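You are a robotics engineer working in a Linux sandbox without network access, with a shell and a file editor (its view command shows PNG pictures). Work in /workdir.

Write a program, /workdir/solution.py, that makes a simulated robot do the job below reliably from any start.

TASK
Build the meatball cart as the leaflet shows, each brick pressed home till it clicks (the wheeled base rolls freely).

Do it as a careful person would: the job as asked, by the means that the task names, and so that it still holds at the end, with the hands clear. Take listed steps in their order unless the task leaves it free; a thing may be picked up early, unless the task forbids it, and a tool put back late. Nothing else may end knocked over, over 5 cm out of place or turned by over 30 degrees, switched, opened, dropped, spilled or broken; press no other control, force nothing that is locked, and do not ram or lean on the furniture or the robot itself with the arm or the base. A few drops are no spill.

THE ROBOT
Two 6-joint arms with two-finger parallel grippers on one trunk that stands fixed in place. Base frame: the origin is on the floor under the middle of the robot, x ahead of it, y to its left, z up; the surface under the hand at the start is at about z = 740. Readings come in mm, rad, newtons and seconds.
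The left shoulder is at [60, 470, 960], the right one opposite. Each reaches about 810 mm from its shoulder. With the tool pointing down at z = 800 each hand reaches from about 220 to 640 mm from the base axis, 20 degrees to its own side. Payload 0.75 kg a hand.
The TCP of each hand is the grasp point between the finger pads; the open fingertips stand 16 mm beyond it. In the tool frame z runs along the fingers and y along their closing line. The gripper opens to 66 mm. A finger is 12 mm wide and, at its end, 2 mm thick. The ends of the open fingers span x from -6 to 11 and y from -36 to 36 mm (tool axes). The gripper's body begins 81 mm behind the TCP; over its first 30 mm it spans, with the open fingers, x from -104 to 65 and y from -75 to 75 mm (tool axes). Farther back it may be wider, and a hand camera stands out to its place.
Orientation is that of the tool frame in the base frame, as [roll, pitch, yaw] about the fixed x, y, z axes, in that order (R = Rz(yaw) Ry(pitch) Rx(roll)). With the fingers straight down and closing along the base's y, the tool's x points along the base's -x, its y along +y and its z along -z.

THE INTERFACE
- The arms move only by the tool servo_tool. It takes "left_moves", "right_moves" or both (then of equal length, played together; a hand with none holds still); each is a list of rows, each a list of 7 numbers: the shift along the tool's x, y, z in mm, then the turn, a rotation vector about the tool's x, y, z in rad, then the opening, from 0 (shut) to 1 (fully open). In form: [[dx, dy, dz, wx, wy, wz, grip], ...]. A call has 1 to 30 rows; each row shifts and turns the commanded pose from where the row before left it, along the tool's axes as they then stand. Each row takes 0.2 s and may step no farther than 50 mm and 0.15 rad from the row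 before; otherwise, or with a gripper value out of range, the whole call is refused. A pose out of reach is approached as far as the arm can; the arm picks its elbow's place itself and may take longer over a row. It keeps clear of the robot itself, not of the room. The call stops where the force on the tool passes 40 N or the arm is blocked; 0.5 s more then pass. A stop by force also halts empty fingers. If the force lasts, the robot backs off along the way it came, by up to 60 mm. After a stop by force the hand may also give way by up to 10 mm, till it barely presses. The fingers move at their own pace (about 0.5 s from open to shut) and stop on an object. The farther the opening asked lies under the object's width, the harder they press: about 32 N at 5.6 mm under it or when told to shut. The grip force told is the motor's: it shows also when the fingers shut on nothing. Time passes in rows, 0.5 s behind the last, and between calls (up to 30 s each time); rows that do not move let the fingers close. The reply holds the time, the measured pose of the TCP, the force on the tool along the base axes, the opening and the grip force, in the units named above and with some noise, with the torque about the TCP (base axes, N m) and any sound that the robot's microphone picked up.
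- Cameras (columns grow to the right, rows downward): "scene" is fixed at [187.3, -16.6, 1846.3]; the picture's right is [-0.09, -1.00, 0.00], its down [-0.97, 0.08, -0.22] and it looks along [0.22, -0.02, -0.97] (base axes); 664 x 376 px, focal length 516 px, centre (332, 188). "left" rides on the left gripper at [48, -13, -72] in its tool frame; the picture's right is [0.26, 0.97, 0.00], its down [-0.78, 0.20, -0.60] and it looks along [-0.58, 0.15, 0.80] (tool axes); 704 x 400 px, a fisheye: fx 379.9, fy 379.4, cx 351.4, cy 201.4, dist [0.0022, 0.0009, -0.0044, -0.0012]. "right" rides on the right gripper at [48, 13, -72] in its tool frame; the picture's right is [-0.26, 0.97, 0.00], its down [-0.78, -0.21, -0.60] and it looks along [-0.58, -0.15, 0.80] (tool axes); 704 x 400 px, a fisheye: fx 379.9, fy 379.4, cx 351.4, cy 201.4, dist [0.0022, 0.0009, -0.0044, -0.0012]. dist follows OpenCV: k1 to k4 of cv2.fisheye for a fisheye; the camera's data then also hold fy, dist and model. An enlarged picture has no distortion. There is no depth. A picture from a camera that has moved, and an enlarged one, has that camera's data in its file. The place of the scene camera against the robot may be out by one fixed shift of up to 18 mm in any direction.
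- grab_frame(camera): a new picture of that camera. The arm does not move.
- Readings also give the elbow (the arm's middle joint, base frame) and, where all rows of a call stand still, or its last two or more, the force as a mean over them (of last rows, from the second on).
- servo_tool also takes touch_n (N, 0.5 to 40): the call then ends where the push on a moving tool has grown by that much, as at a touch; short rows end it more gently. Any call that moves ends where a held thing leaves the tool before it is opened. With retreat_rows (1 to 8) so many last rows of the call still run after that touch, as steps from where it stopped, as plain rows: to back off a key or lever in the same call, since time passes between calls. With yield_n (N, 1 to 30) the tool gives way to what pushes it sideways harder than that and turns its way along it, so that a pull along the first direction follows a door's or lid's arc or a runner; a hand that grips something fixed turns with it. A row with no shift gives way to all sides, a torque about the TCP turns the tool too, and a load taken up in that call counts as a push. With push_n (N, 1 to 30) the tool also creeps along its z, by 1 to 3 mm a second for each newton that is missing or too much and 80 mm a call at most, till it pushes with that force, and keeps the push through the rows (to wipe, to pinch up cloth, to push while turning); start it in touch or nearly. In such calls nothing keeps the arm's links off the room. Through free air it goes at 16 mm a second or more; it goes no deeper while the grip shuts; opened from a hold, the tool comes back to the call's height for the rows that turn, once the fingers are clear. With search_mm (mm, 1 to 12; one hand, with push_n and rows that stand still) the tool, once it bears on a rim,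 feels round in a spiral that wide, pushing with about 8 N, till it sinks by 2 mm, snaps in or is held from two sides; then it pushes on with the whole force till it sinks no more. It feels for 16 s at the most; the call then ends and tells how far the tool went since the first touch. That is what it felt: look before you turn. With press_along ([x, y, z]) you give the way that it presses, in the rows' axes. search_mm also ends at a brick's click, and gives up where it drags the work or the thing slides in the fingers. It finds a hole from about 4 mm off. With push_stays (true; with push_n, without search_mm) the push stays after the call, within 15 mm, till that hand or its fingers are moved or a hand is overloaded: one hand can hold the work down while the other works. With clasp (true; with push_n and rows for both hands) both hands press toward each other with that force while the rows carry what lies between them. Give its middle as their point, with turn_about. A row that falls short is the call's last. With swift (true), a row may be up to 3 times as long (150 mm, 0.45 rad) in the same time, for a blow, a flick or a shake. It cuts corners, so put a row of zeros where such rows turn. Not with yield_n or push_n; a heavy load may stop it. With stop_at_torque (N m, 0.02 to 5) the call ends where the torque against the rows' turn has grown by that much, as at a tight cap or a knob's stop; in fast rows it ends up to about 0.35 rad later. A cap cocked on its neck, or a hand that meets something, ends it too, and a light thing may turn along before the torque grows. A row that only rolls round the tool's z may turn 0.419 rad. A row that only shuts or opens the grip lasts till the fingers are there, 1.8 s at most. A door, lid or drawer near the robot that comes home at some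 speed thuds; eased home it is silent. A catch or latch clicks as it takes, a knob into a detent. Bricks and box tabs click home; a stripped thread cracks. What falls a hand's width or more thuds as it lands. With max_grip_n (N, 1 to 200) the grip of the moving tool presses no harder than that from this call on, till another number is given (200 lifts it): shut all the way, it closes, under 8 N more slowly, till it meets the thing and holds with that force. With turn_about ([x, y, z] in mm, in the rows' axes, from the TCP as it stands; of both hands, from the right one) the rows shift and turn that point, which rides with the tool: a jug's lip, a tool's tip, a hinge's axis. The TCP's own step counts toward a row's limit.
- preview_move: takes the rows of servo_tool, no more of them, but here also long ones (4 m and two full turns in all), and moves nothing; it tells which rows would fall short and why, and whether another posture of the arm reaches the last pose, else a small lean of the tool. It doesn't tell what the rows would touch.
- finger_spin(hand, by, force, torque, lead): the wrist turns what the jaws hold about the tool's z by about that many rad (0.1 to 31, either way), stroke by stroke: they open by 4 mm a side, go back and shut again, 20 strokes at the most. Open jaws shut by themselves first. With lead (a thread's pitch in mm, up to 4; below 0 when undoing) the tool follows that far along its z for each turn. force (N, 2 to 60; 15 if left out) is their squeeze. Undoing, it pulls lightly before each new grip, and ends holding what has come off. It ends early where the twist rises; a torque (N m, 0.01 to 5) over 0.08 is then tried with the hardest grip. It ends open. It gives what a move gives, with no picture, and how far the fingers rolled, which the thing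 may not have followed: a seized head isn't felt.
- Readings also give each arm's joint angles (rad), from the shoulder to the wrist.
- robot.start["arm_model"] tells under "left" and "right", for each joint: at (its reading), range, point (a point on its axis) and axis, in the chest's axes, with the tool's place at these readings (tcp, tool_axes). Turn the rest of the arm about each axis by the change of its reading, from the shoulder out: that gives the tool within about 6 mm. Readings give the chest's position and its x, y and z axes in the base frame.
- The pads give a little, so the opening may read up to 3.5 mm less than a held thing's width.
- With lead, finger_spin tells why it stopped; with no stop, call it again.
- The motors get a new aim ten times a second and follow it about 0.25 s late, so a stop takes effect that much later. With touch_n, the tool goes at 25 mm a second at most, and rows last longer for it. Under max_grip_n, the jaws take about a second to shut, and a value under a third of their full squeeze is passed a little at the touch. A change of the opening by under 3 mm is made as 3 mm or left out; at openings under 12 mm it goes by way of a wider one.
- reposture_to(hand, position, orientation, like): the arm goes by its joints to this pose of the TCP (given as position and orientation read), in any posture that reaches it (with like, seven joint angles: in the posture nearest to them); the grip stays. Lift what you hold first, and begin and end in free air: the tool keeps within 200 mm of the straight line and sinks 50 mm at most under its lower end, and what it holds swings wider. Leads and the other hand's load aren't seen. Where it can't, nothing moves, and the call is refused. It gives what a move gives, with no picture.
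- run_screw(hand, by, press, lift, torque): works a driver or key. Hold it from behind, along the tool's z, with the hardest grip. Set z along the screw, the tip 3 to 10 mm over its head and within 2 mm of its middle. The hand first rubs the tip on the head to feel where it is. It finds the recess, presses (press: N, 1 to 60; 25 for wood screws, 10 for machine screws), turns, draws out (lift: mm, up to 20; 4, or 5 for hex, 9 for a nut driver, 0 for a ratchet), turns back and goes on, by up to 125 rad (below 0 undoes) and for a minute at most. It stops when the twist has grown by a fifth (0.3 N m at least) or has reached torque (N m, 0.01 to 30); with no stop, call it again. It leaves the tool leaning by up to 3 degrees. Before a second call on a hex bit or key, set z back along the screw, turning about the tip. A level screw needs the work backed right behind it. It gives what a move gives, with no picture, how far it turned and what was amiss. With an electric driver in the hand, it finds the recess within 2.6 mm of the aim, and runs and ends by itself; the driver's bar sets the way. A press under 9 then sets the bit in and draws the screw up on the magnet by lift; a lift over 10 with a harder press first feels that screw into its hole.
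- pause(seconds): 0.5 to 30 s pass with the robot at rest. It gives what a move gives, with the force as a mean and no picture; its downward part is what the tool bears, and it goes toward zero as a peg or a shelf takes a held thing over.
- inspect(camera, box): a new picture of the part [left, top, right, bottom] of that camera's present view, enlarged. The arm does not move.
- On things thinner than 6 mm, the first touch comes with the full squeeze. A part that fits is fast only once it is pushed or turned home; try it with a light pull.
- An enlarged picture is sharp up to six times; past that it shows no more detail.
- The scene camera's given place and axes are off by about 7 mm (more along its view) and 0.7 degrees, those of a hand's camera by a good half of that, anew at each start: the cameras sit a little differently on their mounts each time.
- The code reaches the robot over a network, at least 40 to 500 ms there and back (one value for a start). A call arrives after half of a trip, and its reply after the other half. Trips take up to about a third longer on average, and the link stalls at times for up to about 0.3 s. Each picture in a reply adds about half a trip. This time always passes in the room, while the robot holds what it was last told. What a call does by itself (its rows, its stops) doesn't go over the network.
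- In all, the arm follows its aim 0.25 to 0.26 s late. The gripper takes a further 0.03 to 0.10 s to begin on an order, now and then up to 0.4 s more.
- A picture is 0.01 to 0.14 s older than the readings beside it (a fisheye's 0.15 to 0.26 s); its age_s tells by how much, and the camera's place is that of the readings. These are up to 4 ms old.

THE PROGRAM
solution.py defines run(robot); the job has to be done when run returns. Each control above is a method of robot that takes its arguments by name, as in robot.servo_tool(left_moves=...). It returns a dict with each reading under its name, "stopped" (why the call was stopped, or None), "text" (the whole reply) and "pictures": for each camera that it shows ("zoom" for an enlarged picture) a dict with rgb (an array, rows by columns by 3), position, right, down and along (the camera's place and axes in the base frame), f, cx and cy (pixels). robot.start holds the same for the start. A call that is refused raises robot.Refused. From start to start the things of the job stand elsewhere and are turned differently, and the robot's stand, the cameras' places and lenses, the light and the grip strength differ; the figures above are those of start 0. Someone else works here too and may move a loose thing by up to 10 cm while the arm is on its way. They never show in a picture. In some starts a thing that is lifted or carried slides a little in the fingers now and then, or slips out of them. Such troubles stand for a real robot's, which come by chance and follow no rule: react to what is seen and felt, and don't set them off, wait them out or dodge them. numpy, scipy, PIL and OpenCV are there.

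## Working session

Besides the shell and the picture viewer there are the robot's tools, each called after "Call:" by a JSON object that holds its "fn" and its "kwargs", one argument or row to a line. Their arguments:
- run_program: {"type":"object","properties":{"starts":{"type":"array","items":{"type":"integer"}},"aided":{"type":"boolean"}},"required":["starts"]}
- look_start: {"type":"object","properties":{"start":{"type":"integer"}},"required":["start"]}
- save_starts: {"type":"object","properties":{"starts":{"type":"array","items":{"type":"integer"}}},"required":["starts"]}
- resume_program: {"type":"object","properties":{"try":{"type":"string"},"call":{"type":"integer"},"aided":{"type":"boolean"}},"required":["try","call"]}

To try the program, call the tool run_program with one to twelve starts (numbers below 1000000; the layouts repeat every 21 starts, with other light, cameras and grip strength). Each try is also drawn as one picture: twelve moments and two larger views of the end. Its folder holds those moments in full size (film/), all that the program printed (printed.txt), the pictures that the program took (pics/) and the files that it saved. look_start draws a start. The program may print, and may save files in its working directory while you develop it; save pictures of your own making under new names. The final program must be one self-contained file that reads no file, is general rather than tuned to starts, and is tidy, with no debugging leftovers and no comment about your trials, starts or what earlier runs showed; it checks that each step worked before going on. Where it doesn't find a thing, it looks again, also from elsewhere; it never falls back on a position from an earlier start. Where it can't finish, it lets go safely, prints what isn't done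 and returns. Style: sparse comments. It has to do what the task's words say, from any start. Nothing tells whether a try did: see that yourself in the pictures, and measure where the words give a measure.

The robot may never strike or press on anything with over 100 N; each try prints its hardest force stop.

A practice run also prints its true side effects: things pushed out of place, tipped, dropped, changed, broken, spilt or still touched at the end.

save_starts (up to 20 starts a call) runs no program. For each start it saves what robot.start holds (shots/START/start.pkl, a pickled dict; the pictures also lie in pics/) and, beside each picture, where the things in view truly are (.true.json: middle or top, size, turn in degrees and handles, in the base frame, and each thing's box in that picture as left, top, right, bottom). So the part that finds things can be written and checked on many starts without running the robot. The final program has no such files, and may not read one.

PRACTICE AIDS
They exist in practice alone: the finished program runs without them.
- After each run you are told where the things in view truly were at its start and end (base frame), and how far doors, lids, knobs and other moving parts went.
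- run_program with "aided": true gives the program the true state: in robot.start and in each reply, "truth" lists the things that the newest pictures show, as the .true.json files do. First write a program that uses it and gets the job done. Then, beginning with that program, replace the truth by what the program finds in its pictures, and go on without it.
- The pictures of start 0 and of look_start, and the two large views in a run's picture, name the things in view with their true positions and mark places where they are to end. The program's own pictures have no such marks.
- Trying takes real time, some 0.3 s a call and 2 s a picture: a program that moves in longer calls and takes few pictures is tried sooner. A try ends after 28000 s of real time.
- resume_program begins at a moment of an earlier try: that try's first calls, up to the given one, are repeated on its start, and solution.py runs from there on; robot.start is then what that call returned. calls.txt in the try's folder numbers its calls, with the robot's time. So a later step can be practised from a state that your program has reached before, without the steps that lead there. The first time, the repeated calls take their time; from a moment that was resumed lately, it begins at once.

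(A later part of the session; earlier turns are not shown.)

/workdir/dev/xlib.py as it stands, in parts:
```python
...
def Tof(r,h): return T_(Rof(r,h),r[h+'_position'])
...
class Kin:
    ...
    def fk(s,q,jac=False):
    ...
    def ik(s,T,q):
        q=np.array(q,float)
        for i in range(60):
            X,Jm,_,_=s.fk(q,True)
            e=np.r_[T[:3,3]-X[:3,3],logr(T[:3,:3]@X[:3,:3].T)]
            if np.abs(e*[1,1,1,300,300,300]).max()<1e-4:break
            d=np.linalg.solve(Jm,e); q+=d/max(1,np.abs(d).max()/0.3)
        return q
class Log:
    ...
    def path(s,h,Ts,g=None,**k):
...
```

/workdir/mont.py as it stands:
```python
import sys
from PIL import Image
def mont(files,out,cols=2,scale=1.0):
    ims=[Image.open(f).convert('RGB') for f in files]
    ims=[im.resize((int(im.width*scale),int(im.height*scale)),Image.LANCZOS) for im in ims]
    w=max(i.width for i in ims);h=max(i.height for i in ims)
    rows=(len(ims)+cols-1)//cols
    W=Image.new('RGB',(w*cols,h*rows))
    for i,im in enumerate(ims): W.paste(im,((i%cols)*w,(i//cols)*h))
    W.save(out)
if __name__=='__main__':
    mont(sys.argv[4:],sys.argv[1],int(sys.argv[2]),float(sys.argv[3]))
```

View /tmp/a.png

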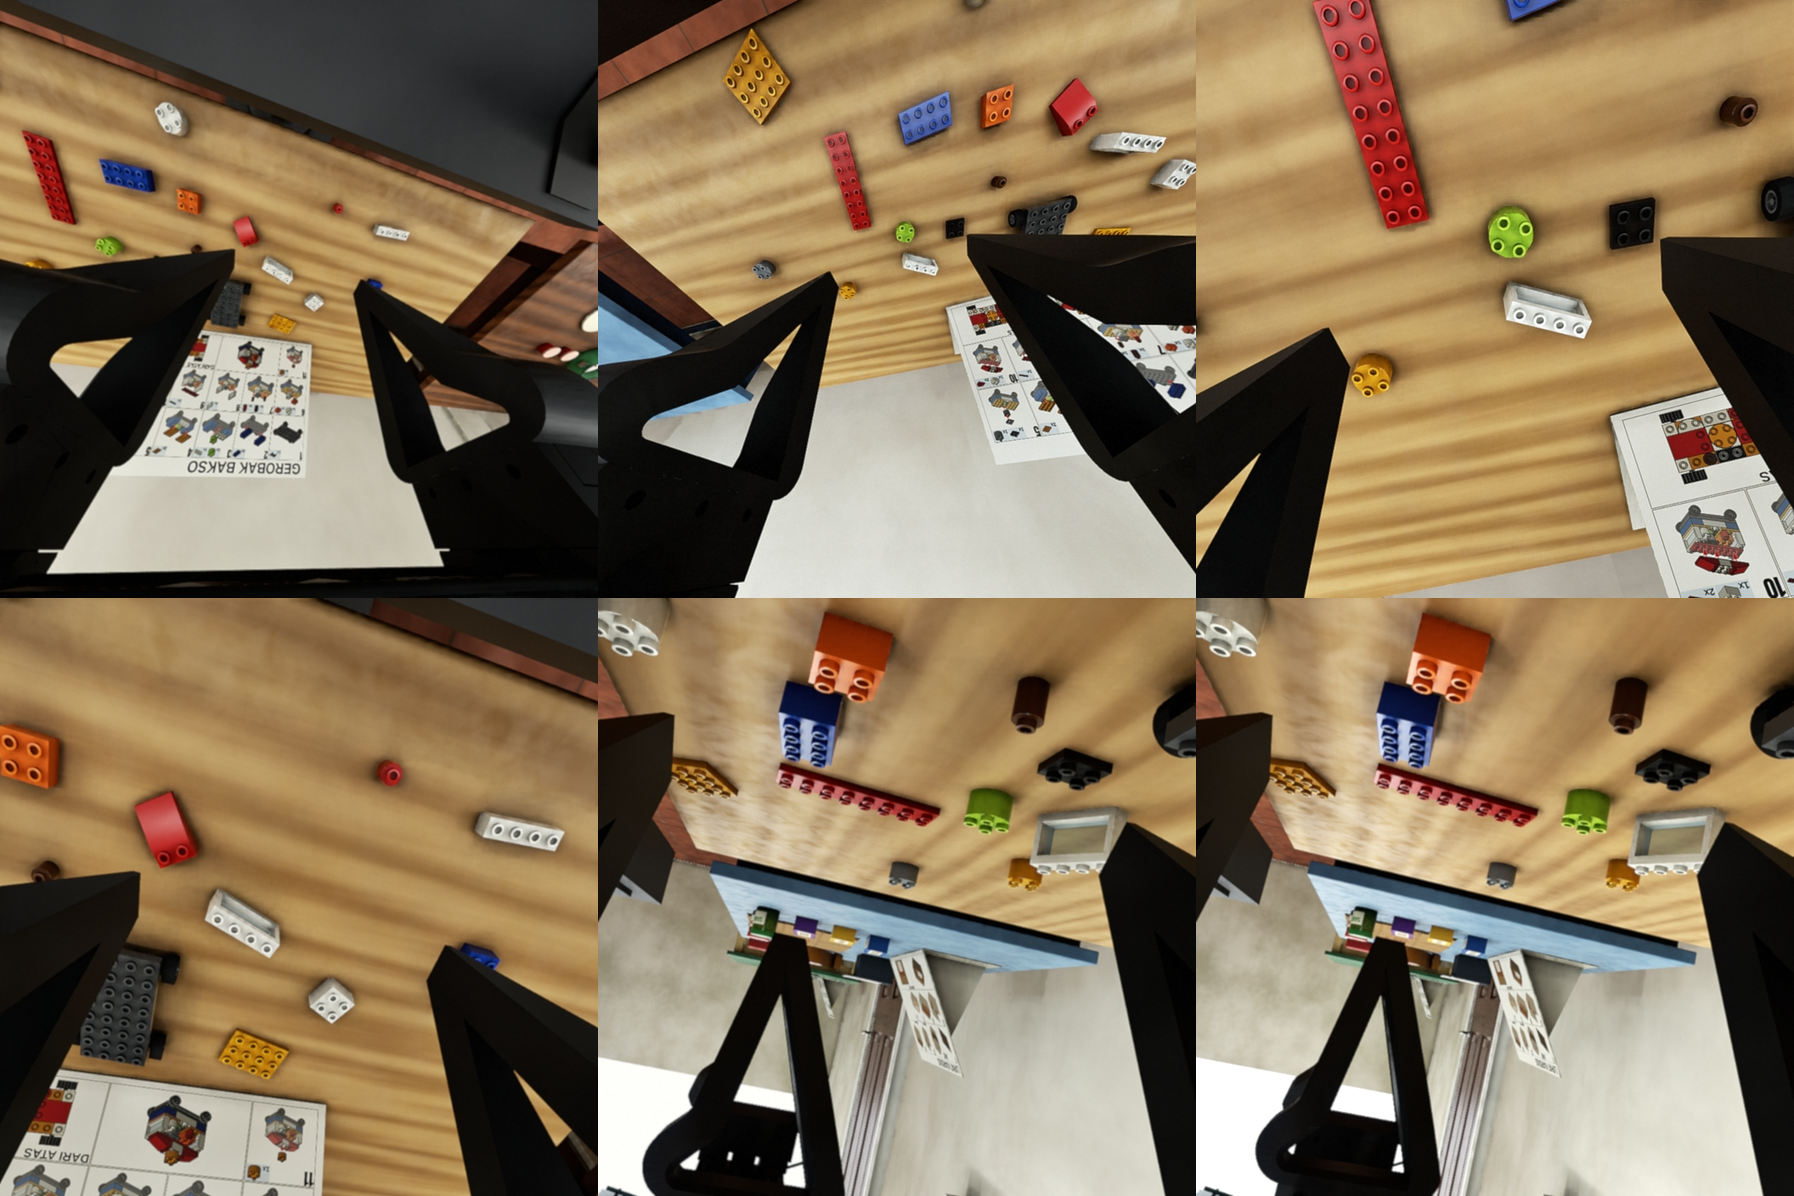

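View /tmp/b.png

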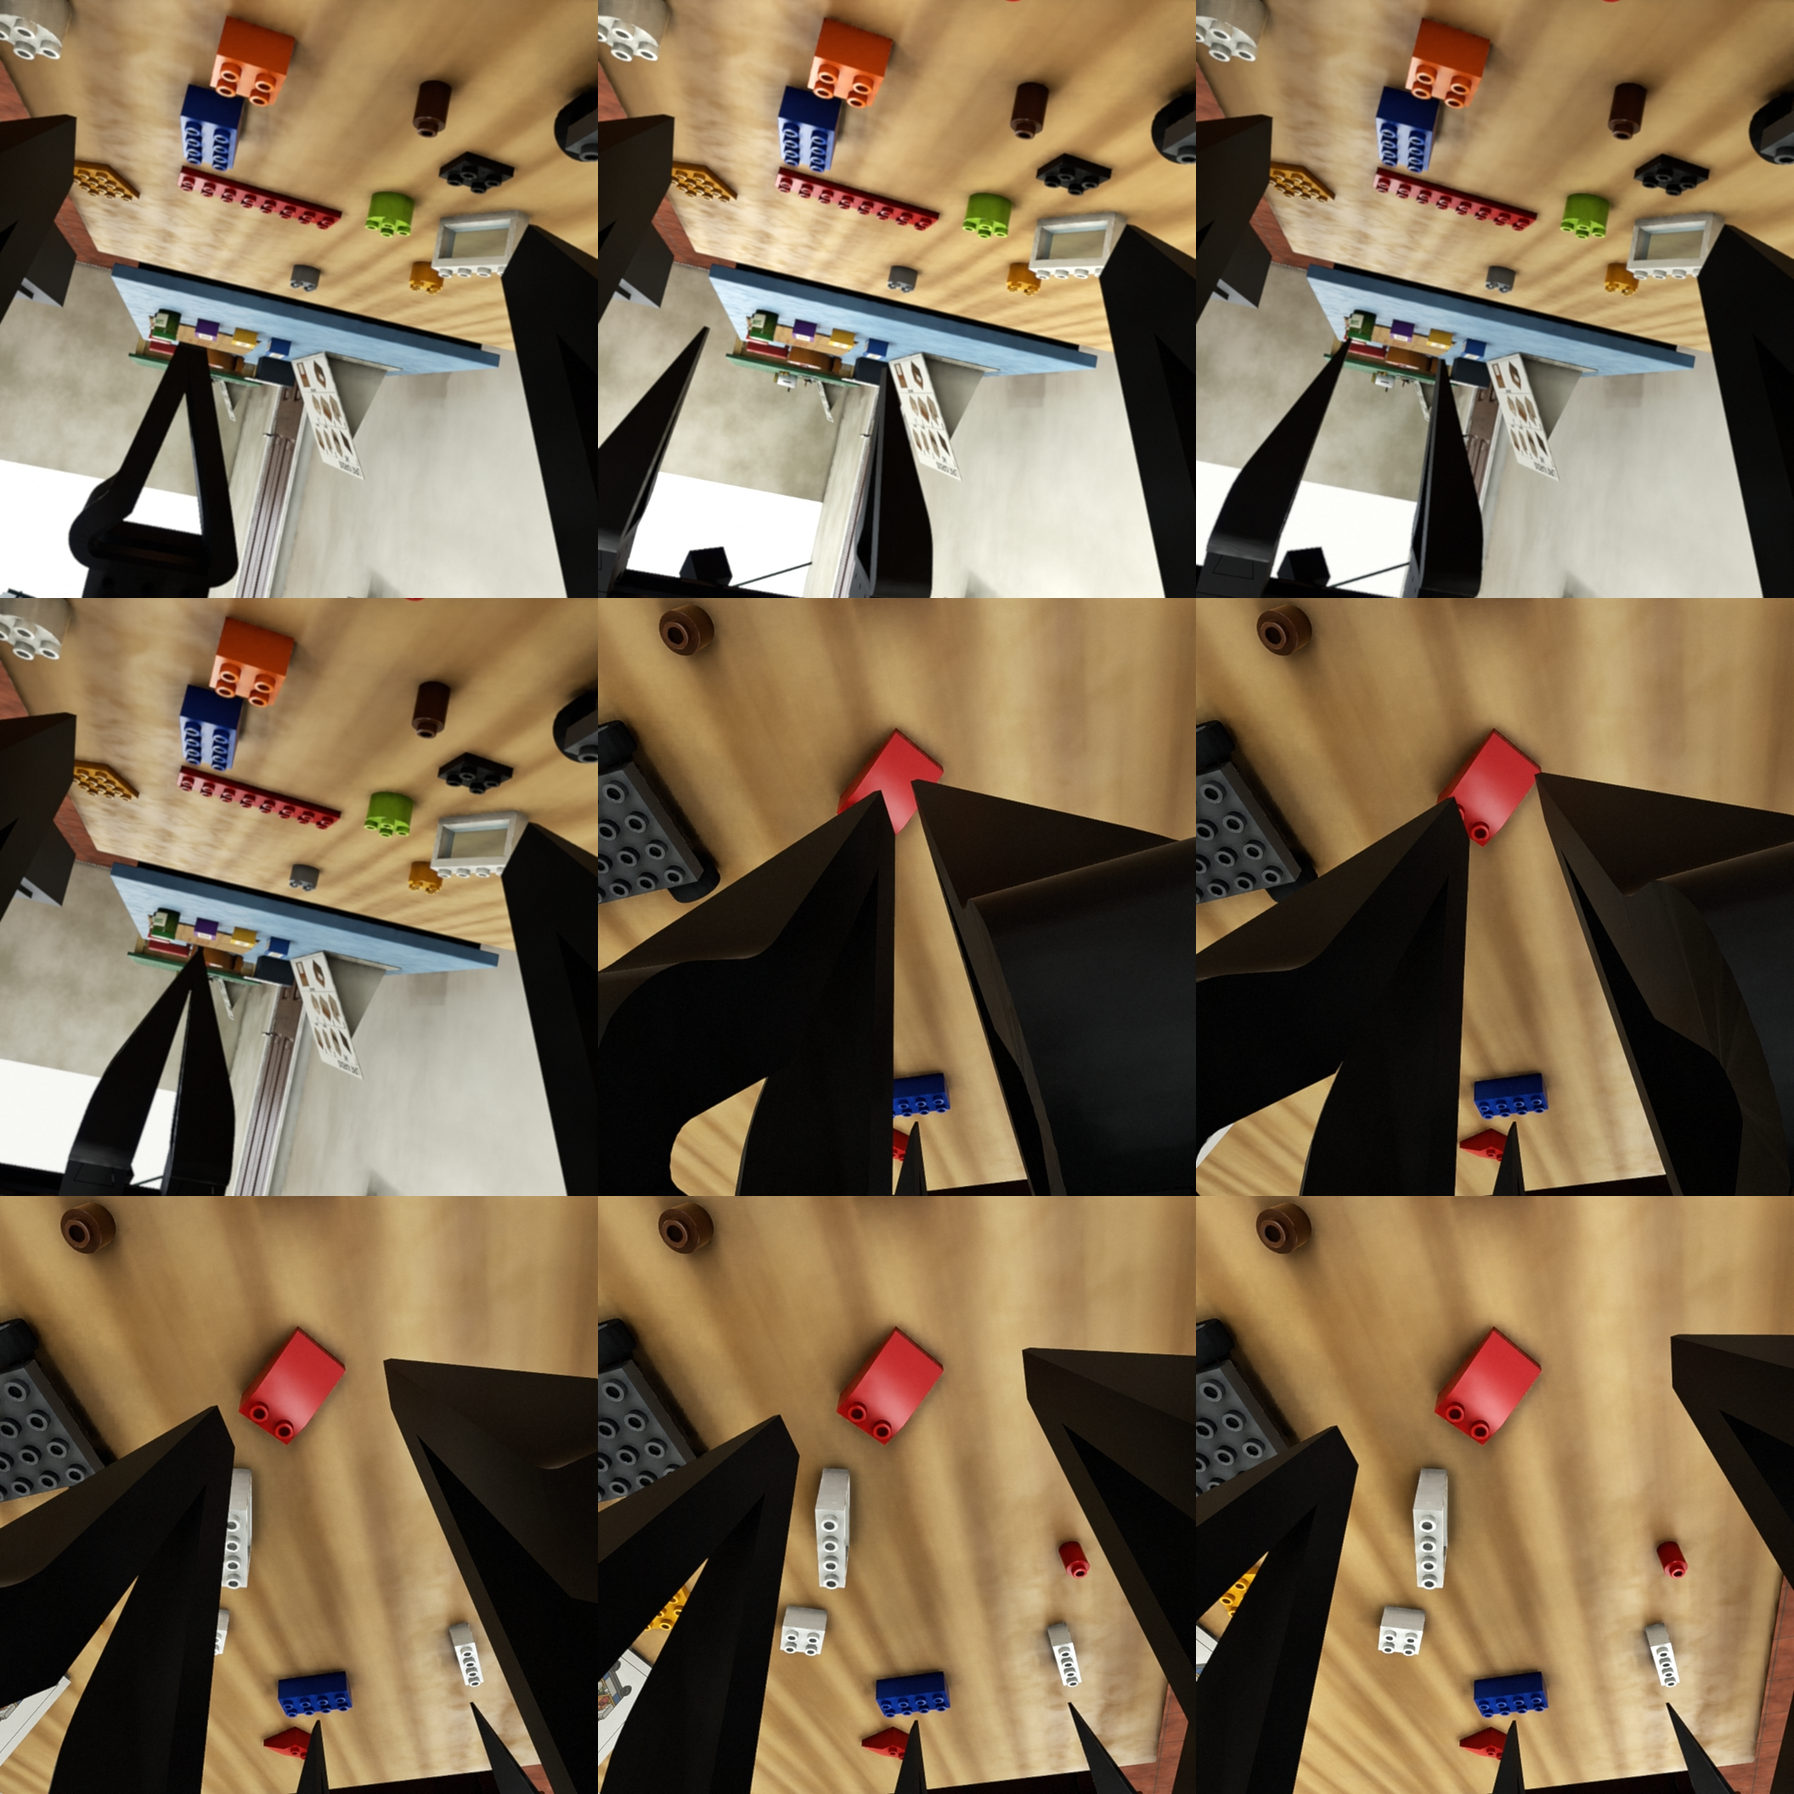

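```bash
cd /workdir; python3 - <<'E'
import sys; sys.path.insert(0,'dev')
from xlib import *
np.set_printoptions(precision=2,suppress=True,linewidth=200)
D=pickle.load(open('runs/005_start0/log.pkl','rb'))
k=Kin(D['start'],'right')
mv=[l for l in D['log'] if l['kind']=='move' and l['h']=='right']
n=len(mv)
for i,l in enumerate(mv):
    r=l['r'];q=np.array(r['right_joint angles'])[J]
    qc=k.ik(l['cmd'],q); qm=k.ik(Tof(r,'right'),q)
    T,Jm,_,_=k.fk(q,True)
    tau=Jm.T@np.r_[np.array(r['right_contact_force'])/1000,r['right_wrist_torque']]
    if i<n-158 and i>9 or n-158<=i<n-158+79:
        print(i,'qc',(qc*1000).round(0),'lag',((qc-qm)*1000).round(1),'q-qm',((q-qm)*1000).round(0),'tau',tau)
E
```

```text
10 qc [1010.  595. 1230.   -0. 1318. -561.] lag [ -0.4  -3.5   7.5   8.6 -10.6  -5.7] q-qm [ 0. -1.  1.  0. -0. -2.] tau [ 0.05 -1.32 -0.44 -0.01  0.43 -0.03]
11 qc [1010.  595. 1230.   -0. 1318. -561.] lag [ -0.4  -3.7   7.1   8.6 -10.   -5.7] q-qm [ 0. -2.  0.  0.  0. -2.] tau [ 0.75 -0.45  0.37  0.25  0.71 -0.03]
12 qc [ 839.  825.  987.   17. 1041.  825.] lag [-3.4  5.9 -7.9  5.7 -5.  -0.4] q-qm [-1.  0.  0. -1. -1.  0.] tau [-0.15  0.89  3.48 -0.03  2.89  0.  ]
13 qc [ 813.  678. 1303.  122.  726.  781.] lag [ -2.4 -29.7  13.8  14.7 -12.3  -8.7] q-qm [-0.  1. -1.  0. -1. -1.] tau [-0.27  0.23 -4.46  0.01 -3.02 -0.06]
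14 qc [ 908.  703. 1334. -241.  647. 1079.] lag [  1.    0.3  11.   -1.3 -11.3   6.3] q-qm [-1.  1. -2.  2.  2. -0.] tau [ 0.03 -2.25 -2.3  -0.07 -0.76  0.06]
15 qc [ 850. 1160.  355.  -40. 1478.  825.] lag [ -2.3 -32.1  26.3   4.7 -17.2  -3.5] q-qm [  0.   6. -12.   0.   6.  -1.] tau [ 0.35 -0.08 -1.32  0.01 -2.1   0.01]
16 qc [ 806.  915.  823.   32. 1209.  276.] lag [ -2.3 -35.5  -2.6   8.9 -13.6  -7.8] q-qm [-0. -1.  0. -0.  1.  1.] tau [ 0.33  2.87  0.69  0.07 -0.57  0.  ]
17 qc [ 862.  865.  934.  -96. 1110.  421.] lag [ -3.1 -34.5  16.4   3.7 -10.4   1.8] q-qm [-1.  1. -0.  1.  1. -1.] tau [ 0.44 -0.53 -5.21  0.06 -4.5   0.02]
18 qc [ 824.  780. 1144.  -20.  881.  301.] lag [  2.  -29.4   8.6   8.1  -6.1  -2.7] q-qm [-0.  1.  0.  0. -2. -2.] tau [-0.41  0.51 -4.25 -0.22 -3.36 -0.03]
19 qc [ 827.  982.  727.  -34. 1248.  287.] lag [ 2.9  1.  -0.8  3.3 -1.  -2.8] q-qm [ 1.  0. -0. -0.  1. -0.] tau [-0.96  1.85  5.03 -0.26  4.39  0.01]
20 qc [ 727.  828. 1069.  184.  957. -406.] lag [ -1.6 -29.5  11.5   6.9  -8.5 -10.9] q-qm [-0. -0. -1. -1.  1.  1.] tau [-0.78 -0.09 -4.85 -0.07 -3.9  -0.04]
21 qc [ 693.  699. 1303.  288.  794. -585.] lag [ -1.  -30.   16.4  11.3 -15.2  -5.8] q-qm [-1.  1.  2.  1. -2.  0.] tau [-0.55  0.54 -4.2   0.08 -3.06 -0.04]
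22 qc [ 812.  813. 1103.  -57.  903. -201.] lag [-1.5 -1.7  5.5 -3.8 -9.5  7.8] q-qm [-0. -2.  2. -1. -2. -0.] tau [-0.49  1.16  4.32  0.03  2.9   0.03]
23 qc [ 777. 1130.  467.   48. 1403. -158.] lag [ -0.9 -26.7  52.6   5.6 -32.9   1.6] q-qm [-0. -2.  3.  2. -1. -2.] tau [-0.56 -0.54  0.05 -0.3   0.53 -0.02]
24 qc [ 761. 1159.  370.   30. 1495. -710.] lag [ -2.5 -40.7  84.8  -0.2 -47.9  -2.2] q-qm [-1.  4. -7. -0.  3. -1.] tau [ 0.15 -0.34  0.86  0.08  1.78  0.02]
25 qc [ 710.  865. 1049.  202.  904. -929.] lag [ 0.2 -3.7 -2.2  7.5  2.7  0.2] q-qm [ 0.  1. -0.  0.  0. -0.] tau [ 0.19  1.96  3.27 -0.25  1.8  -0.02]
26 qc [ 733.  811. 1082.  107.  948. -780.] lag [  1.7 -28.5  -3.8   2.   -1.2   0.8] q-qm [-0.  0.  1.  1. -1. -2.] tau [-0.37  3.71  1.41 -0.13 -0.41  0.05]
27 qc [ 760.  755. 1222.   39.  784. -723.] lag [  3.1 -29.9  14.7  -5.5 -13.1   8.6] q-qm [ 0. -0.  1.  1.  0.  0.] tau [ 0.11  0.26 -4.52  0.2  -3.26  0.07]
28 qc [ 613.  259. 1855.    0. 1028.  612.] lag [ -4.2 -15.5   8.1   7.    4.4   2.8] q-qm [ 1. -0.  0. -0.  1. -0.] tau [ 0.19  0.14 -3.33 -0.09 -2.51 -0.1 ]
29 qc [ 613.  259. 1855.   -0. 1029. -188.] lag [ -1.3 -14.2   6.4   0.1  -1.4  -3.8] q-qm [-0.  1. -0. -2. -0.  1.] tau [ 0.33  0.83 -1.49  0.05 -1.63 -0.04]
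30 qc [ 617.  259. 1855.   -0. 1029. -188.] lag [  2.7 -13.8   6.2   0.3  -2.6  -0.9] q-qm [-0. -1. -1. -1. -0. -0.] tau [ 0.18  1.12 -1.38 -0.04 -1.59 -0.06]
31 qc [ 621.  259. 1855.   -0. 1029. -188.] lag [  5.4 -13.7   6.1   0.4  -2.5   1.8] q-qm [ 0. -1. -1. -1. -0. -1.] tau [-0.21  0.54 -1.45 -0.15 -1.41  0.  ]
32 qc [ 625.  259. 1855.   -0. 1029. -188.] lag [  5.6 -14.4   7.2   0.6  -3.9   0.9] q-qm [-1. -1.  0.  1. -2. -1.] tau [-0.16  1.18  0.33 -0.21 -0.56 -0.08]
33 qc [ 629.  259. 1855.   -0. 1029. -188.] lag [  6.4 -14.5   8.1   0.6  -4.7   1.7] q-qm [ 0. -1.  1.  1. -2. -1.] tau [-0.19  0.6  -0.94 -0.14 -1.16 -0.01]
34 qc [ 637.  259. 1855.   -0. 1029. -188.] lag [  5.3 -13.1   6.8   0.6  -4.8   2.5] q-qm [ 0. -0. -0.  1. -0.  0.] tau [ 0.28  0.63 -0.72  0.04 -1.02 -0.02]
35 qc [ 629.  259. 1855.   -0. 1029. -188.] lag [ -2.9 -12.7   6.6   0.6  -4.9   4.4] q-qm [ 0.  0. -0.  1. -1.  0.] tau [ 0.17  0.96  0.11  0.02 -0.61 -0.01]
36 qc [ 625.  259. 1855.   -0. 1029. -188.] lag [ -3.5 -12.9   6.8   0.9  -6.    4.7] q-qm [-0.  0. -0.  1. -2.  0.] tau [ 0.08  0.94  0.21 -0.05 -0.51 -0.02]
37 qc [ 621.  259. 1855.   -0. 1029. -188.] lag [ -6.5 -13.2   7.3   3.1  -5.8   0.5] q-qm [-0. -0.  0.  0. -1.  0.] tau [ 0.06  0.21 -1.89  0.13 -1.09  0.02]
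38 qc [ 617.  259. 1855.   -0. 1029. -188.] lag [ -4.1 -13.2   7.6   3.1  -6.2  -0.1] q-qm [-1. -1.  1.  0. -2. -0.] tau [ 0.27  0.88 -0.58  0.02 -1.02 -0.02]
39 qc [ 613.  259. 1855.   -0. 1029. -188.] lag [ -3.1 -12.    6.5   3.3  -6.3  -0.2] q-qm [-0.  0. -0.  1.  0. -1.] tau [ 0.32  1.02  0.4  -0.03 -0.45 -0.06]
40 qc [ 609.  259. 1855.   -0. 1029. -188.] lag [ -1.8 -12.8   8.2   2.2  -8.3   1.7] q-qm [ 0. -1.  1. -1. -2. -1.] tau [ 0.2   1.16  0.14  0.01 -0.65 -0.03]
41 qc [ 601.  259. 1855.   -0. 1029. -188.] lag [ -2.6 -11.5   7.    3.1  -7.2   1.4] q-qm [ 0.  1. -1.  0.  1. -1.] tau [-0.21  0.93  0.51 -0.19 -0.32 -0.05]
42 qc [ 613.  259. 1855.   -0. 1029. -188.] lag [  2.9 -11.5   7.    3.7  -9.2  -1.4] q-qm [-1.  1. -1.  1. -1. -2.] tau [ 0.06  0.96  0.31 -0.09 -0.49 -0.04]
43 qc [ 613.  263. 1855.   -0. 1029. -188.] lag [ 2.9 -7.4  7.2  3.7 -9.4  0.6] q-qm [-1.  1. -1.  1. -1.  0.] tau [-0.15 -0.28 -1.3  -0.19 -0.52 -0.04]
44 qc [ 613.  267. 1855.   -0. 1029. -188.] lag [ 3.7 -4.3  8.2  2.7 -4.7  1.9] q-qm [-0. -0.  0. -0. -0.  2.] tau [-0.04 -0.52 -1.68 -0.07 -0.62  0.01]
45 qc [ 613.  271. 1855.   -0. 1029. -188.] lag [ 3.4 -0.2  8.1  2.6 -4.6 -0.4] q-qm [-1. -0.  1. -0. -0.  0.] tau [-0.1  -0.52 -0.3  -0.14 -0.09 -0.06]
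46 qc [ 613.  275. 1855.   -0. 1029. -188.] lag [ 1.9  3.9  7.5  2.6 -4.2 -1.8] q-qm [-0. -0.  1. -0.  0. -1.] tau [ 0.31 -1.23 -1.47  0.07 -0.23 -0.05]
47 qc [ 613.  283. 1855.   -0. 1029. -188.] lag [ 1.6  5.8  5.6  2.7 -3.2 -4.2] q-qm [-0.  1. -1. -0. -1. -2.] tau [ 0.   -0.45  0.69 -0.02  0.46 -0.05]
48 qc [ 613.  275. 1855.   -0. 1029. -188.] lag [ 1.7 -2.5  5.6  2.2 -6.1 -3.8] q-qm [-0.  1. -1. -1.  0.  1.] tau [-0.33 -0.18  0.31 -0.24 -0.01 -0.08]
49 qc [ 613.  271. 1855.   -0. 1029. -188.] lag [ 2.  -6.2  4.7  1.9 -3.5  2.5] q-qm [ 0.  1. -2. -1.  1.  0.] tau [ 0.35 -0.11 -2.06  0.01 -1.23 -0.08]
50 qc [ 613.  267. 1855.   -0. 1029. -188.] lag [  1.8 -10.    4.4   1.9  -3.4   2.4] q-qm [-0.  1. -2. -1.  1.  0.] tau [-0.19  0.25 -1.45 -0.25 -1.1  -0.06]
51 qc [ 613.  263. 1855.   -0. 1029. -188.] lag [  1.3 -14.6   6.1   2.8  -8.4   1.4] q-qm [-1.  0. -1.  1. -0. -1.] tau [-0.08  0.48 -1.79 -0.17 -1.24 -0.07]
52 qc [ 613.  259. 1855.   -0. 1029. -188.] lag [  1.3 -18.2   5.9   1.9  -4.7   0.9] q-qm [-1.  1. -1.  0. -0. -1.] tau [-0.16  1.18 -1.28 -0.22 -1.4  -0.05]
53 qc [ 613.  255. 1855.   -0. 1029. -188.] lag [  0.6 -19.9   4.7   1.2  -2.9   1.6] q-qm [-1.  1. -2.  1.  1. -1.] tau [ 0.29  1.64 -0.36 -0.02 -1.12 -0.07]
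54 qc [ 613.  247. 1855.   -0. 1029. -188.] lag [  1.1 -18.7   5.6   1.8  -3.7  -0.2] q-qm [-1. -1. -1.  0.  1. -1.] tau [-0.13  1.09 -1.54  0.04 -1.45  0.03]
55 qc [ 613.  259. 1855.   -0. 1029. -188.] lag [ 1.5 -6.3  5.3  1.3 -1.9  0.4] q-qm [-0. -0. -2. -0.  0.  0.] tau [ 0.2   0.12 -1.66 -0.03 -1.06 -0.04]
56 qc [ 613.  259. 1859.   -0. 1029. -188.] lag [ 1.4 -6.6  8.6  1.3 -6.9  0.3] q-qm [-1. -1. -0. -0. -1.  0.] tau [-0.22  0.05 -0.02 -0.16 -0.28 -0.02]
57 qc [ 613.  259. 1863.   -0. 1029. -188.] lag [ 1.4 -6.6 12.6  1.3 -6.9  0.3] q-qm [-1. -1.  2. -0. -1.  0.] tau [-0.01 -0.46 -1.91 -0.07 -1.02 -0.04]
58 qc [ 613.  259. 1867.   -0. 1029. -188.] lag [ 1.6 -6.4 10.   1.  -4.7  0.7] q-qm [-0. -0.  0. -1. -0.  0.] tau [ 0.17 -0.86 -2.74 -0.01 -1.16 -0.06]
59 qc [ 613.  259. 1871.   -0. 1029. -188.] lag [ 1.7 -6.2 13.3  1.  -4.2  0.7] q-qm [-0. -0. -0. -1.  0.  0.] tau [-0.09 -0.45 -2.16 -0.11 -1.48 -0.01]
60 qc [ 613.  259. 1879.   -0. 1029. -188.] lag [ 1.4 -5.3  5.7  1.1 -0.6  0.4] q-qm [-1.  1. -2. -1.  1.  0.] tau [ 0.    0.18 -1.32 -0.1  -1.17 -0.06]
61 qc [ 613.  259. 1871.   -0. 1029. -188.] lag [ 1.2 -5.3 -2.1  1.5 -2.8 -0.1] q-qm [-1.  1. -2. -0.  1.  1.] tau [ 0.09  1.43  1.94 -0.05  0.51 -0.03]
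62 qc [ 613.  259. 1867.   -0. 1029. -188.] lag [ 1.4 -6.4  0.8  1.3 -7.6 -0.7] q-qm [-1. -0.  2. -0. -1. -0.] tau [ 0.13  1.32  2.53 -0.02  0.79 -0.04]
63 qc [ 613.  259. 1863.   -0. 1029. -188.] lag [ 1.4 -6.7 -1.6  3.6 -8.6 -2.9] q-qm [-1. -1.  2.  1. -0. -0.] tau [-0.16  1.38  2.33  0.06  0.91  0.03]
64 qc [ 613.  259. 1859.   -0. 1029. -188.] lag [ 0.5 -5.6 -2.9  2.2 -6.5 -5. ] q-qm [ 1.  0.  0. -1. -0. -0.] tau [ 0.06  0.97  1.6  -0.12  0.9  -0.06]
65 qc [ 613.  259. 1855.   -0. 1029. -188.] lag [ 0.3 -5.6 -0.   3.  -6.1 -5.6] q-qm [ 0.  0.  0.  0.  0. -1.] tau [-0.11  1.78  2.95 -0.16  0.95 -0.04]
66 qc [ 613.  259. 1851.   -0. 1029. -188.] lag [ 0.3 -5.1  0.7  2.6 -8.3 -5.4] q-qm [ 0.  1. -0.  1.  1. -1.] tau [-0.06  1.36  2.7  -0.11  0.94 -0.01]
67 qc [ 613.  259. 1843.   -0. 1029. -188.] lag [ 1.7 -5.8 -2.4 -0.2 -5.9  5.4] q-qm [ 2.  0. -0. -2.  0.  3.] tau [ 0.02  1.31  2.33 -0.09  0.89 -0.03]
68 qc [ 613.  259. 1855.   -0. 1029. -188.] lag [ 0.3 -5.2  7.2  4.1 -1.3 -1.2] q-qm [ 0.  1. -1.  1.  0. -1.] tau [-0.14 -0.21 -2.07  0.01 -1.22  0.02]
69 qc [ 613.  259. 1855.    8. 1029. -188.] lag [-0.6 -5.5  8.   6.2 -2.8 -0. ] q-qm [-1.  1.  1.  0. -1.  1.] tau [-0.09  0.02 -0.78 -0.19 -0.66 -0.05]
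70 qc [ 613.  259. 1855.   16. 1029. -188.] lag [-0.3 -5.7  5.9  5.7  0.2 -2.4] q-qm [-0. -1. -1. -0.  2.  0.] tau [ 0.09  0.06 -1.06 -0.06 -0.86 -0.03]
71 qc [ 613.  259. 1855.   24. 1029. -188.] lag [-0.7 -5.2  7.1  5.7 -2.7 -0.7] q-qm [-1. -0.  0.  1. -0. -1.] tau [ 0.5  -0.11 -0.92  0.08 -0.69 -0.08]
72 qc [ 613.  259. 1855.   32. 1029. -188.] lag [-0.6 -5.2  7.   5.4 -2.8 -3.3] q-qm [-1. -0.  0. -0. -0. -1.] tau [ 0.39 -0.36 -1.22  0.03 -0.73 -0.08]
73 qc [ 613.  259. 1855.   48. 1029. -188.] lag [-0.9 -5.7  7.7  1.5 -4.  -0.3] q-qm [-1. -1.  1.  1. -2. -1.] tau [ 0.07 -0.15 -0.94 -0.03 -0.76 -0.02]
74 qc [ 613.  259. 1855.   32. 1029. -188.] lag [-0.1 -4.8  6.6  1.1 -4.7  1.4] q-qm [-0.  0. -0.  0. -0.  1.] tau [-0.32 -0.27 -1.86  0.01 -0.97  0.05]
75 qc [ 613.  259. 1855.   24. 1029. -188.] lag [-0.3 -4.7  5.8 -2.3 -3.2  0.9] q-qm [-0.  0. -1. -0.  1.  1.] tau [-0.06  0.14 -0.7   0.08 -0.6   0.02]
76 qc [ 613.  259. 1855.   16. 1029. -188.] lag [ 0.2 -4.9  6.2 -4.1 -4.6  6.1] q-qm [ 0.  0. -1. -1. -0.  2.] tau [-0.23  0.08 -0.37 -0.01 -0.35  0.06]
77 qc [ 613.  259. 1855.    8. 1029. -188.] lag [-0.1 -5.   6.4 -6.  -5.7  4.7] q-qm [-0.  0. -0.  0. -1.  0.] tau [ 0.32  0.29 -0.27  0.26 -0.39  0.05]
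78 qc [ 613.  259. 1855.   -0. 1029. -188.] lag [-0.4 -5.   6.1 -6.  -4.1  3.3] q-qm [-0.  0. -1. -1.  0. -1.] tau [ 0.06  0.37  0.41  0.12 -0.05  0.06]
79 qc [ 613.  259. 1855.   -8. 1029. -188.] lag [ 0.2 -5.3  6.5 -7.8 -4.2  4.7] q-qm [ 0. -0. -0. -2.  0.  0.] tau [-0.16 -0.1  -0.48  0.09 -0.4   0.07]
80 qc [ 613.  259. 1855.  -24. 1029. -188.] lag [-0.7 -5.1  6.1 -2.3 -4.4  3.7] q-qm [-1. -0. -1.  1. -0. -1.] tau [ 0.06 -0.28 -0.94  0.12 -0.5   0.03]
81 qc [ 613.  259. 1855.   -0. 1029. -188.] lag [-1.1 -4.8  5.7  5.  -4.2 -6. ] q-qm [-1.  0. -1.  2.  0. -1.] tau [ 0.5   0.35  0.6   0.12  0.06 -0.04]
82 qc [ 613.  259. 1855.   -0. 1037. -188.] lag [-0.3 -5.   6.5  3.3 -0.  -2.4] q-qm [-0.  0. -0.  1.  0.  0.] tau [ 0.33 -0.35 -1.36  0.11 -0.99 -0.01]
83 qc [ 613.  259. 1855.   -0. 1045. -188.] lag [ 0.5 -4.2  5.2  1.3  7.1 -0.6] q-qm [ 1.  1. -2. -1.  0.  2.] tau [-0.2  -0.58 -2.36 -0.17 -1.56 -0.02]
84 qc [ 613.  259. 1855.   -0. 1053. -188.] lag [ 0.1 -3.5  4.5  2.3  9.1 -1.5] q-qm [ 0.  2. -0. -0.  0.  1.] tau [-0.34 -0.49 -2.59 -0.2  -1.73 -0.01]
85 qc [ 613.  259. 1855.   -0. 1061. -188.] lag [-0.2 -3.8  4.7  2.5  0.  -1.9] q-qm [-0.  1. -0. -0.  0.  1.] tau [-0.11  0.14 -0.24 -0.07 -0.49 -0.04]
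86 qc [ 613.  259. 1855.   -0. 1077. -188.] lag [-0.5 -4.8  4.9  2.5  0.5 -2.3] q-qm [-0.  0.  0. -0.  1.  0.] tau [-0.08  0.09 -0.5  -0.05 -0.6  -0.04]
87 qc [ 613.  259. 1855.   -0. 1061. -188.] lag [-0.  -4.7  5.5  1.6 -6.1 -1.3] q-qm [ 0.  0.  1. -0. -1.  1.] tau [ 0.12 -0.39 -1.97 -0.06 -0.91 -0.05]
88 qc [ 613.  259. 1855.   -0. 1053. -188.] lag [  0.3  -4.3   4.9   0.7 -10.1  -0.6] q-qm [ 0.  1.  0. -1.  0.  2.] tau [ 0.21 -0.22 -0.49 -0.02 -0.07 -0.06]
89 qc [ 613.  259. 1855.   -0. 1045. -188.] lag [ -0.4  -4.2   4.1   4.1 -11.7  -4.9] q-qm [-0.  1. -1.  1. -0. -0.] tau [-0.34  0.32  0.32 -0.05  0.35  0.04]
90 qc [ 613.  259. 1855.   -0. 1037. -188.] lag [-0.6 -3.9  4.3  3.4 -6.1 -4.8] q-qm [-1.  1. -0.  1.  1. -0.] tau [ 0.03 -0.36 -1.08 -0.07 -0.31 -0.04]
91 qc [ 613.  259. 1855.   -0. 1029. -188.] lag [ -0.8  -4.1   4.6   3.4 -14.2  -5. ] q-qm [-1.  1. -0.  1.  1. -0.] tau [-0.06  0.47  1.54 -0.1   0.93 -0.01]
92 qc [ 613.  259. 1855.   -0. 1021. -188.] lag [ -0.5  -4.    5.3   2.2 -11.   -4.1] q-qm [-0.  1.  1.  0. -1.  1.] tau [-0.03 -0.07 -0.27 -0.11  0.14 -0.06]
93 qc [ 613.  259. 1855.   -0. 1005. -188.] lag [ -0.9  -4.2   5.6   1.6 -12.9  -4.2] q-qm [-1.  1.  1.  2.  0. -1.] tau [-0.01  0.25 -0.05 -0.02  0.12 -0.  ]
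94 qc [ 613.  259. 1855.   -0. 1029. -188.] lag [-0.4 -3.4  3.9  3.3  4.  -1.6] q-qm [-0.  2. -1.  1.  1. -2.] tau [-0.16 -0.11 -1.19 -0.12 -1.01 -0.03]
95 qc [ 613.  259. 1855.   -0. 1029. -180.] lag [ 0.  -4.2  5.7  2.7 -5.1  2.2] q-qm [ 0.  1.  1. -0. -1. -0.] tau [-0.16  0.2   0.72 -0.13  0.12 -0.06]
96 qc [ 613.  259. 1855.   -0. 1029. -172.] lag [ 0.1 -3.9  5.2  2.2 -3.   7.5] q-qm [ 0.  1.  0. -1. -1.  1.] tau [-0.37 -0.23 -1.87 -0.31 -0.87 -0.06]
97 qc [ 613.  259. 1855.   -0. 1029. -164.] lag [-0.6 -3.4  3.2  4.1  0.8  1.9] q-qm [-1.  2.  0.  1.  0. -0.] tau [-0.01 -0.54 -2.92 -0.16 -1.43 -0.08]
98 qc [ 613.  259. 1855.   -0. 1029. -156.] lag [ 0.1 -3.7  3.3  2.7 -4.3  5.3] q-qm [ 0. -1.  0. -0.  2. -0.] tau [-0.38  0.84  1.67 -0.26  0.47 -0.07]
99 qc [ 613.  259. 1855.   -0. 1029. -140.] lag [ 0.  -4.1  3.9  2.6 -4.5  6.3] q-qm [ 0. -1.  1. -0. -0.  1.] tau [-0.17 -0.08 -0.77 -0.2  -0.21 -0.06]
100 qc [ 613.  259. 1855.   -0. 1029. -156.] lag [ 0.3 -3.6  3.1  2.3 -2.3 -4.3] q-qm [ 0. -1.  0. -0.  0.  1.] tau [ 0.36 -0.04 -0.92  0.07 -0.36 -0.02]
101 qc [ 613.  259. 1855.   -0. 1029. -164.] lag [ 0.  -3.8  3.4  2.4 -2.3 -5.6] q-qm [ 0. -1.  1. -0. -0.  1.] tau [ 0.03  0.04 -0.68 -0.07 -0.21 -0.01]
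102 qc [ 613.  259. 1855.   -0. 1029. -172.] lag [ 0.1 -3.6  3.1  2.2 -1.3 -4.5] q-qm [ 0. -1.  0. -1.  1.  1.] tau [ 0.28  0.09 -0.95  0.02 -0.39 -0.02]
103 qc [ 613.  259. 1855.   -0. 1029. -180.] lag [ 0.2 -3.8  3.5  2.2 -1.4 -6.4] q-qm [ 0. -1.  1. -1. -0.  0.] tau [-0.09  0.08 -0.71 -0.15 -0.23 -0.05]
104 qc [ 613.  259. 1855.   -0. 1029. -188.] lag [-0.  -3.2  2.9  4.5 -1.  -8.8] q-qm [ 0. -0.  0. -0.  0. -1.] tau [ 0.2   0.36  0.1  -0.01 -0.25 -0.02]
105 qc [ 613.  259. 1855.   -0. 1029. -196.] lag [ 0.4 -3.3  3.5  2.3 -1.8 -8.2] q-qm [ 0. -0.  1. -0. -1.  1.] tau [ 0.16  0.44  0.02  0.21 -0.31  0.08]
106 qc [ 613.  259. 1855.   -0. 1029. -212.] lag [-1.1 -3.   3.5  1.2 -2.3 -0.1] q-qm [-0.  0.  1. -1. -1.  1.] tau [ 0.11  0.07  0.27 -0.02 -0.08 -0.01]
107 qc [ 613.  259. 1855.   -0. 1029. -188.] lag [-0.9 -3.1  3.5  2.3 -2.1 -2.4] q-qm [ 0. -0.  1. -1. -1.  0.] tau [-0.12  0.45  0.57  0.07  0.04  0.04]
```

```bash
cd /workdir; P=runs/005_start0/pics; F=($P/*_zoom.png); python3 mont.py /tmp/a.png 3 0.9 ${F[15]} ${F[18]} ${F[21]} ${F[24]} ${F[27]} ${F[30]}; cat $P/037_zoom.json
```

```text
{"position": [402.1, -18.5, 921.5], "right": [0.2205, 0.9422, 0.2519], "down": [0.6622, -0.3343, 0.6706], "along": [0.7161, 0.0189, -0.6977], "f": 538.9, "cx": 355.0, "cy": 355.0, "age_s": 0.234}
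```

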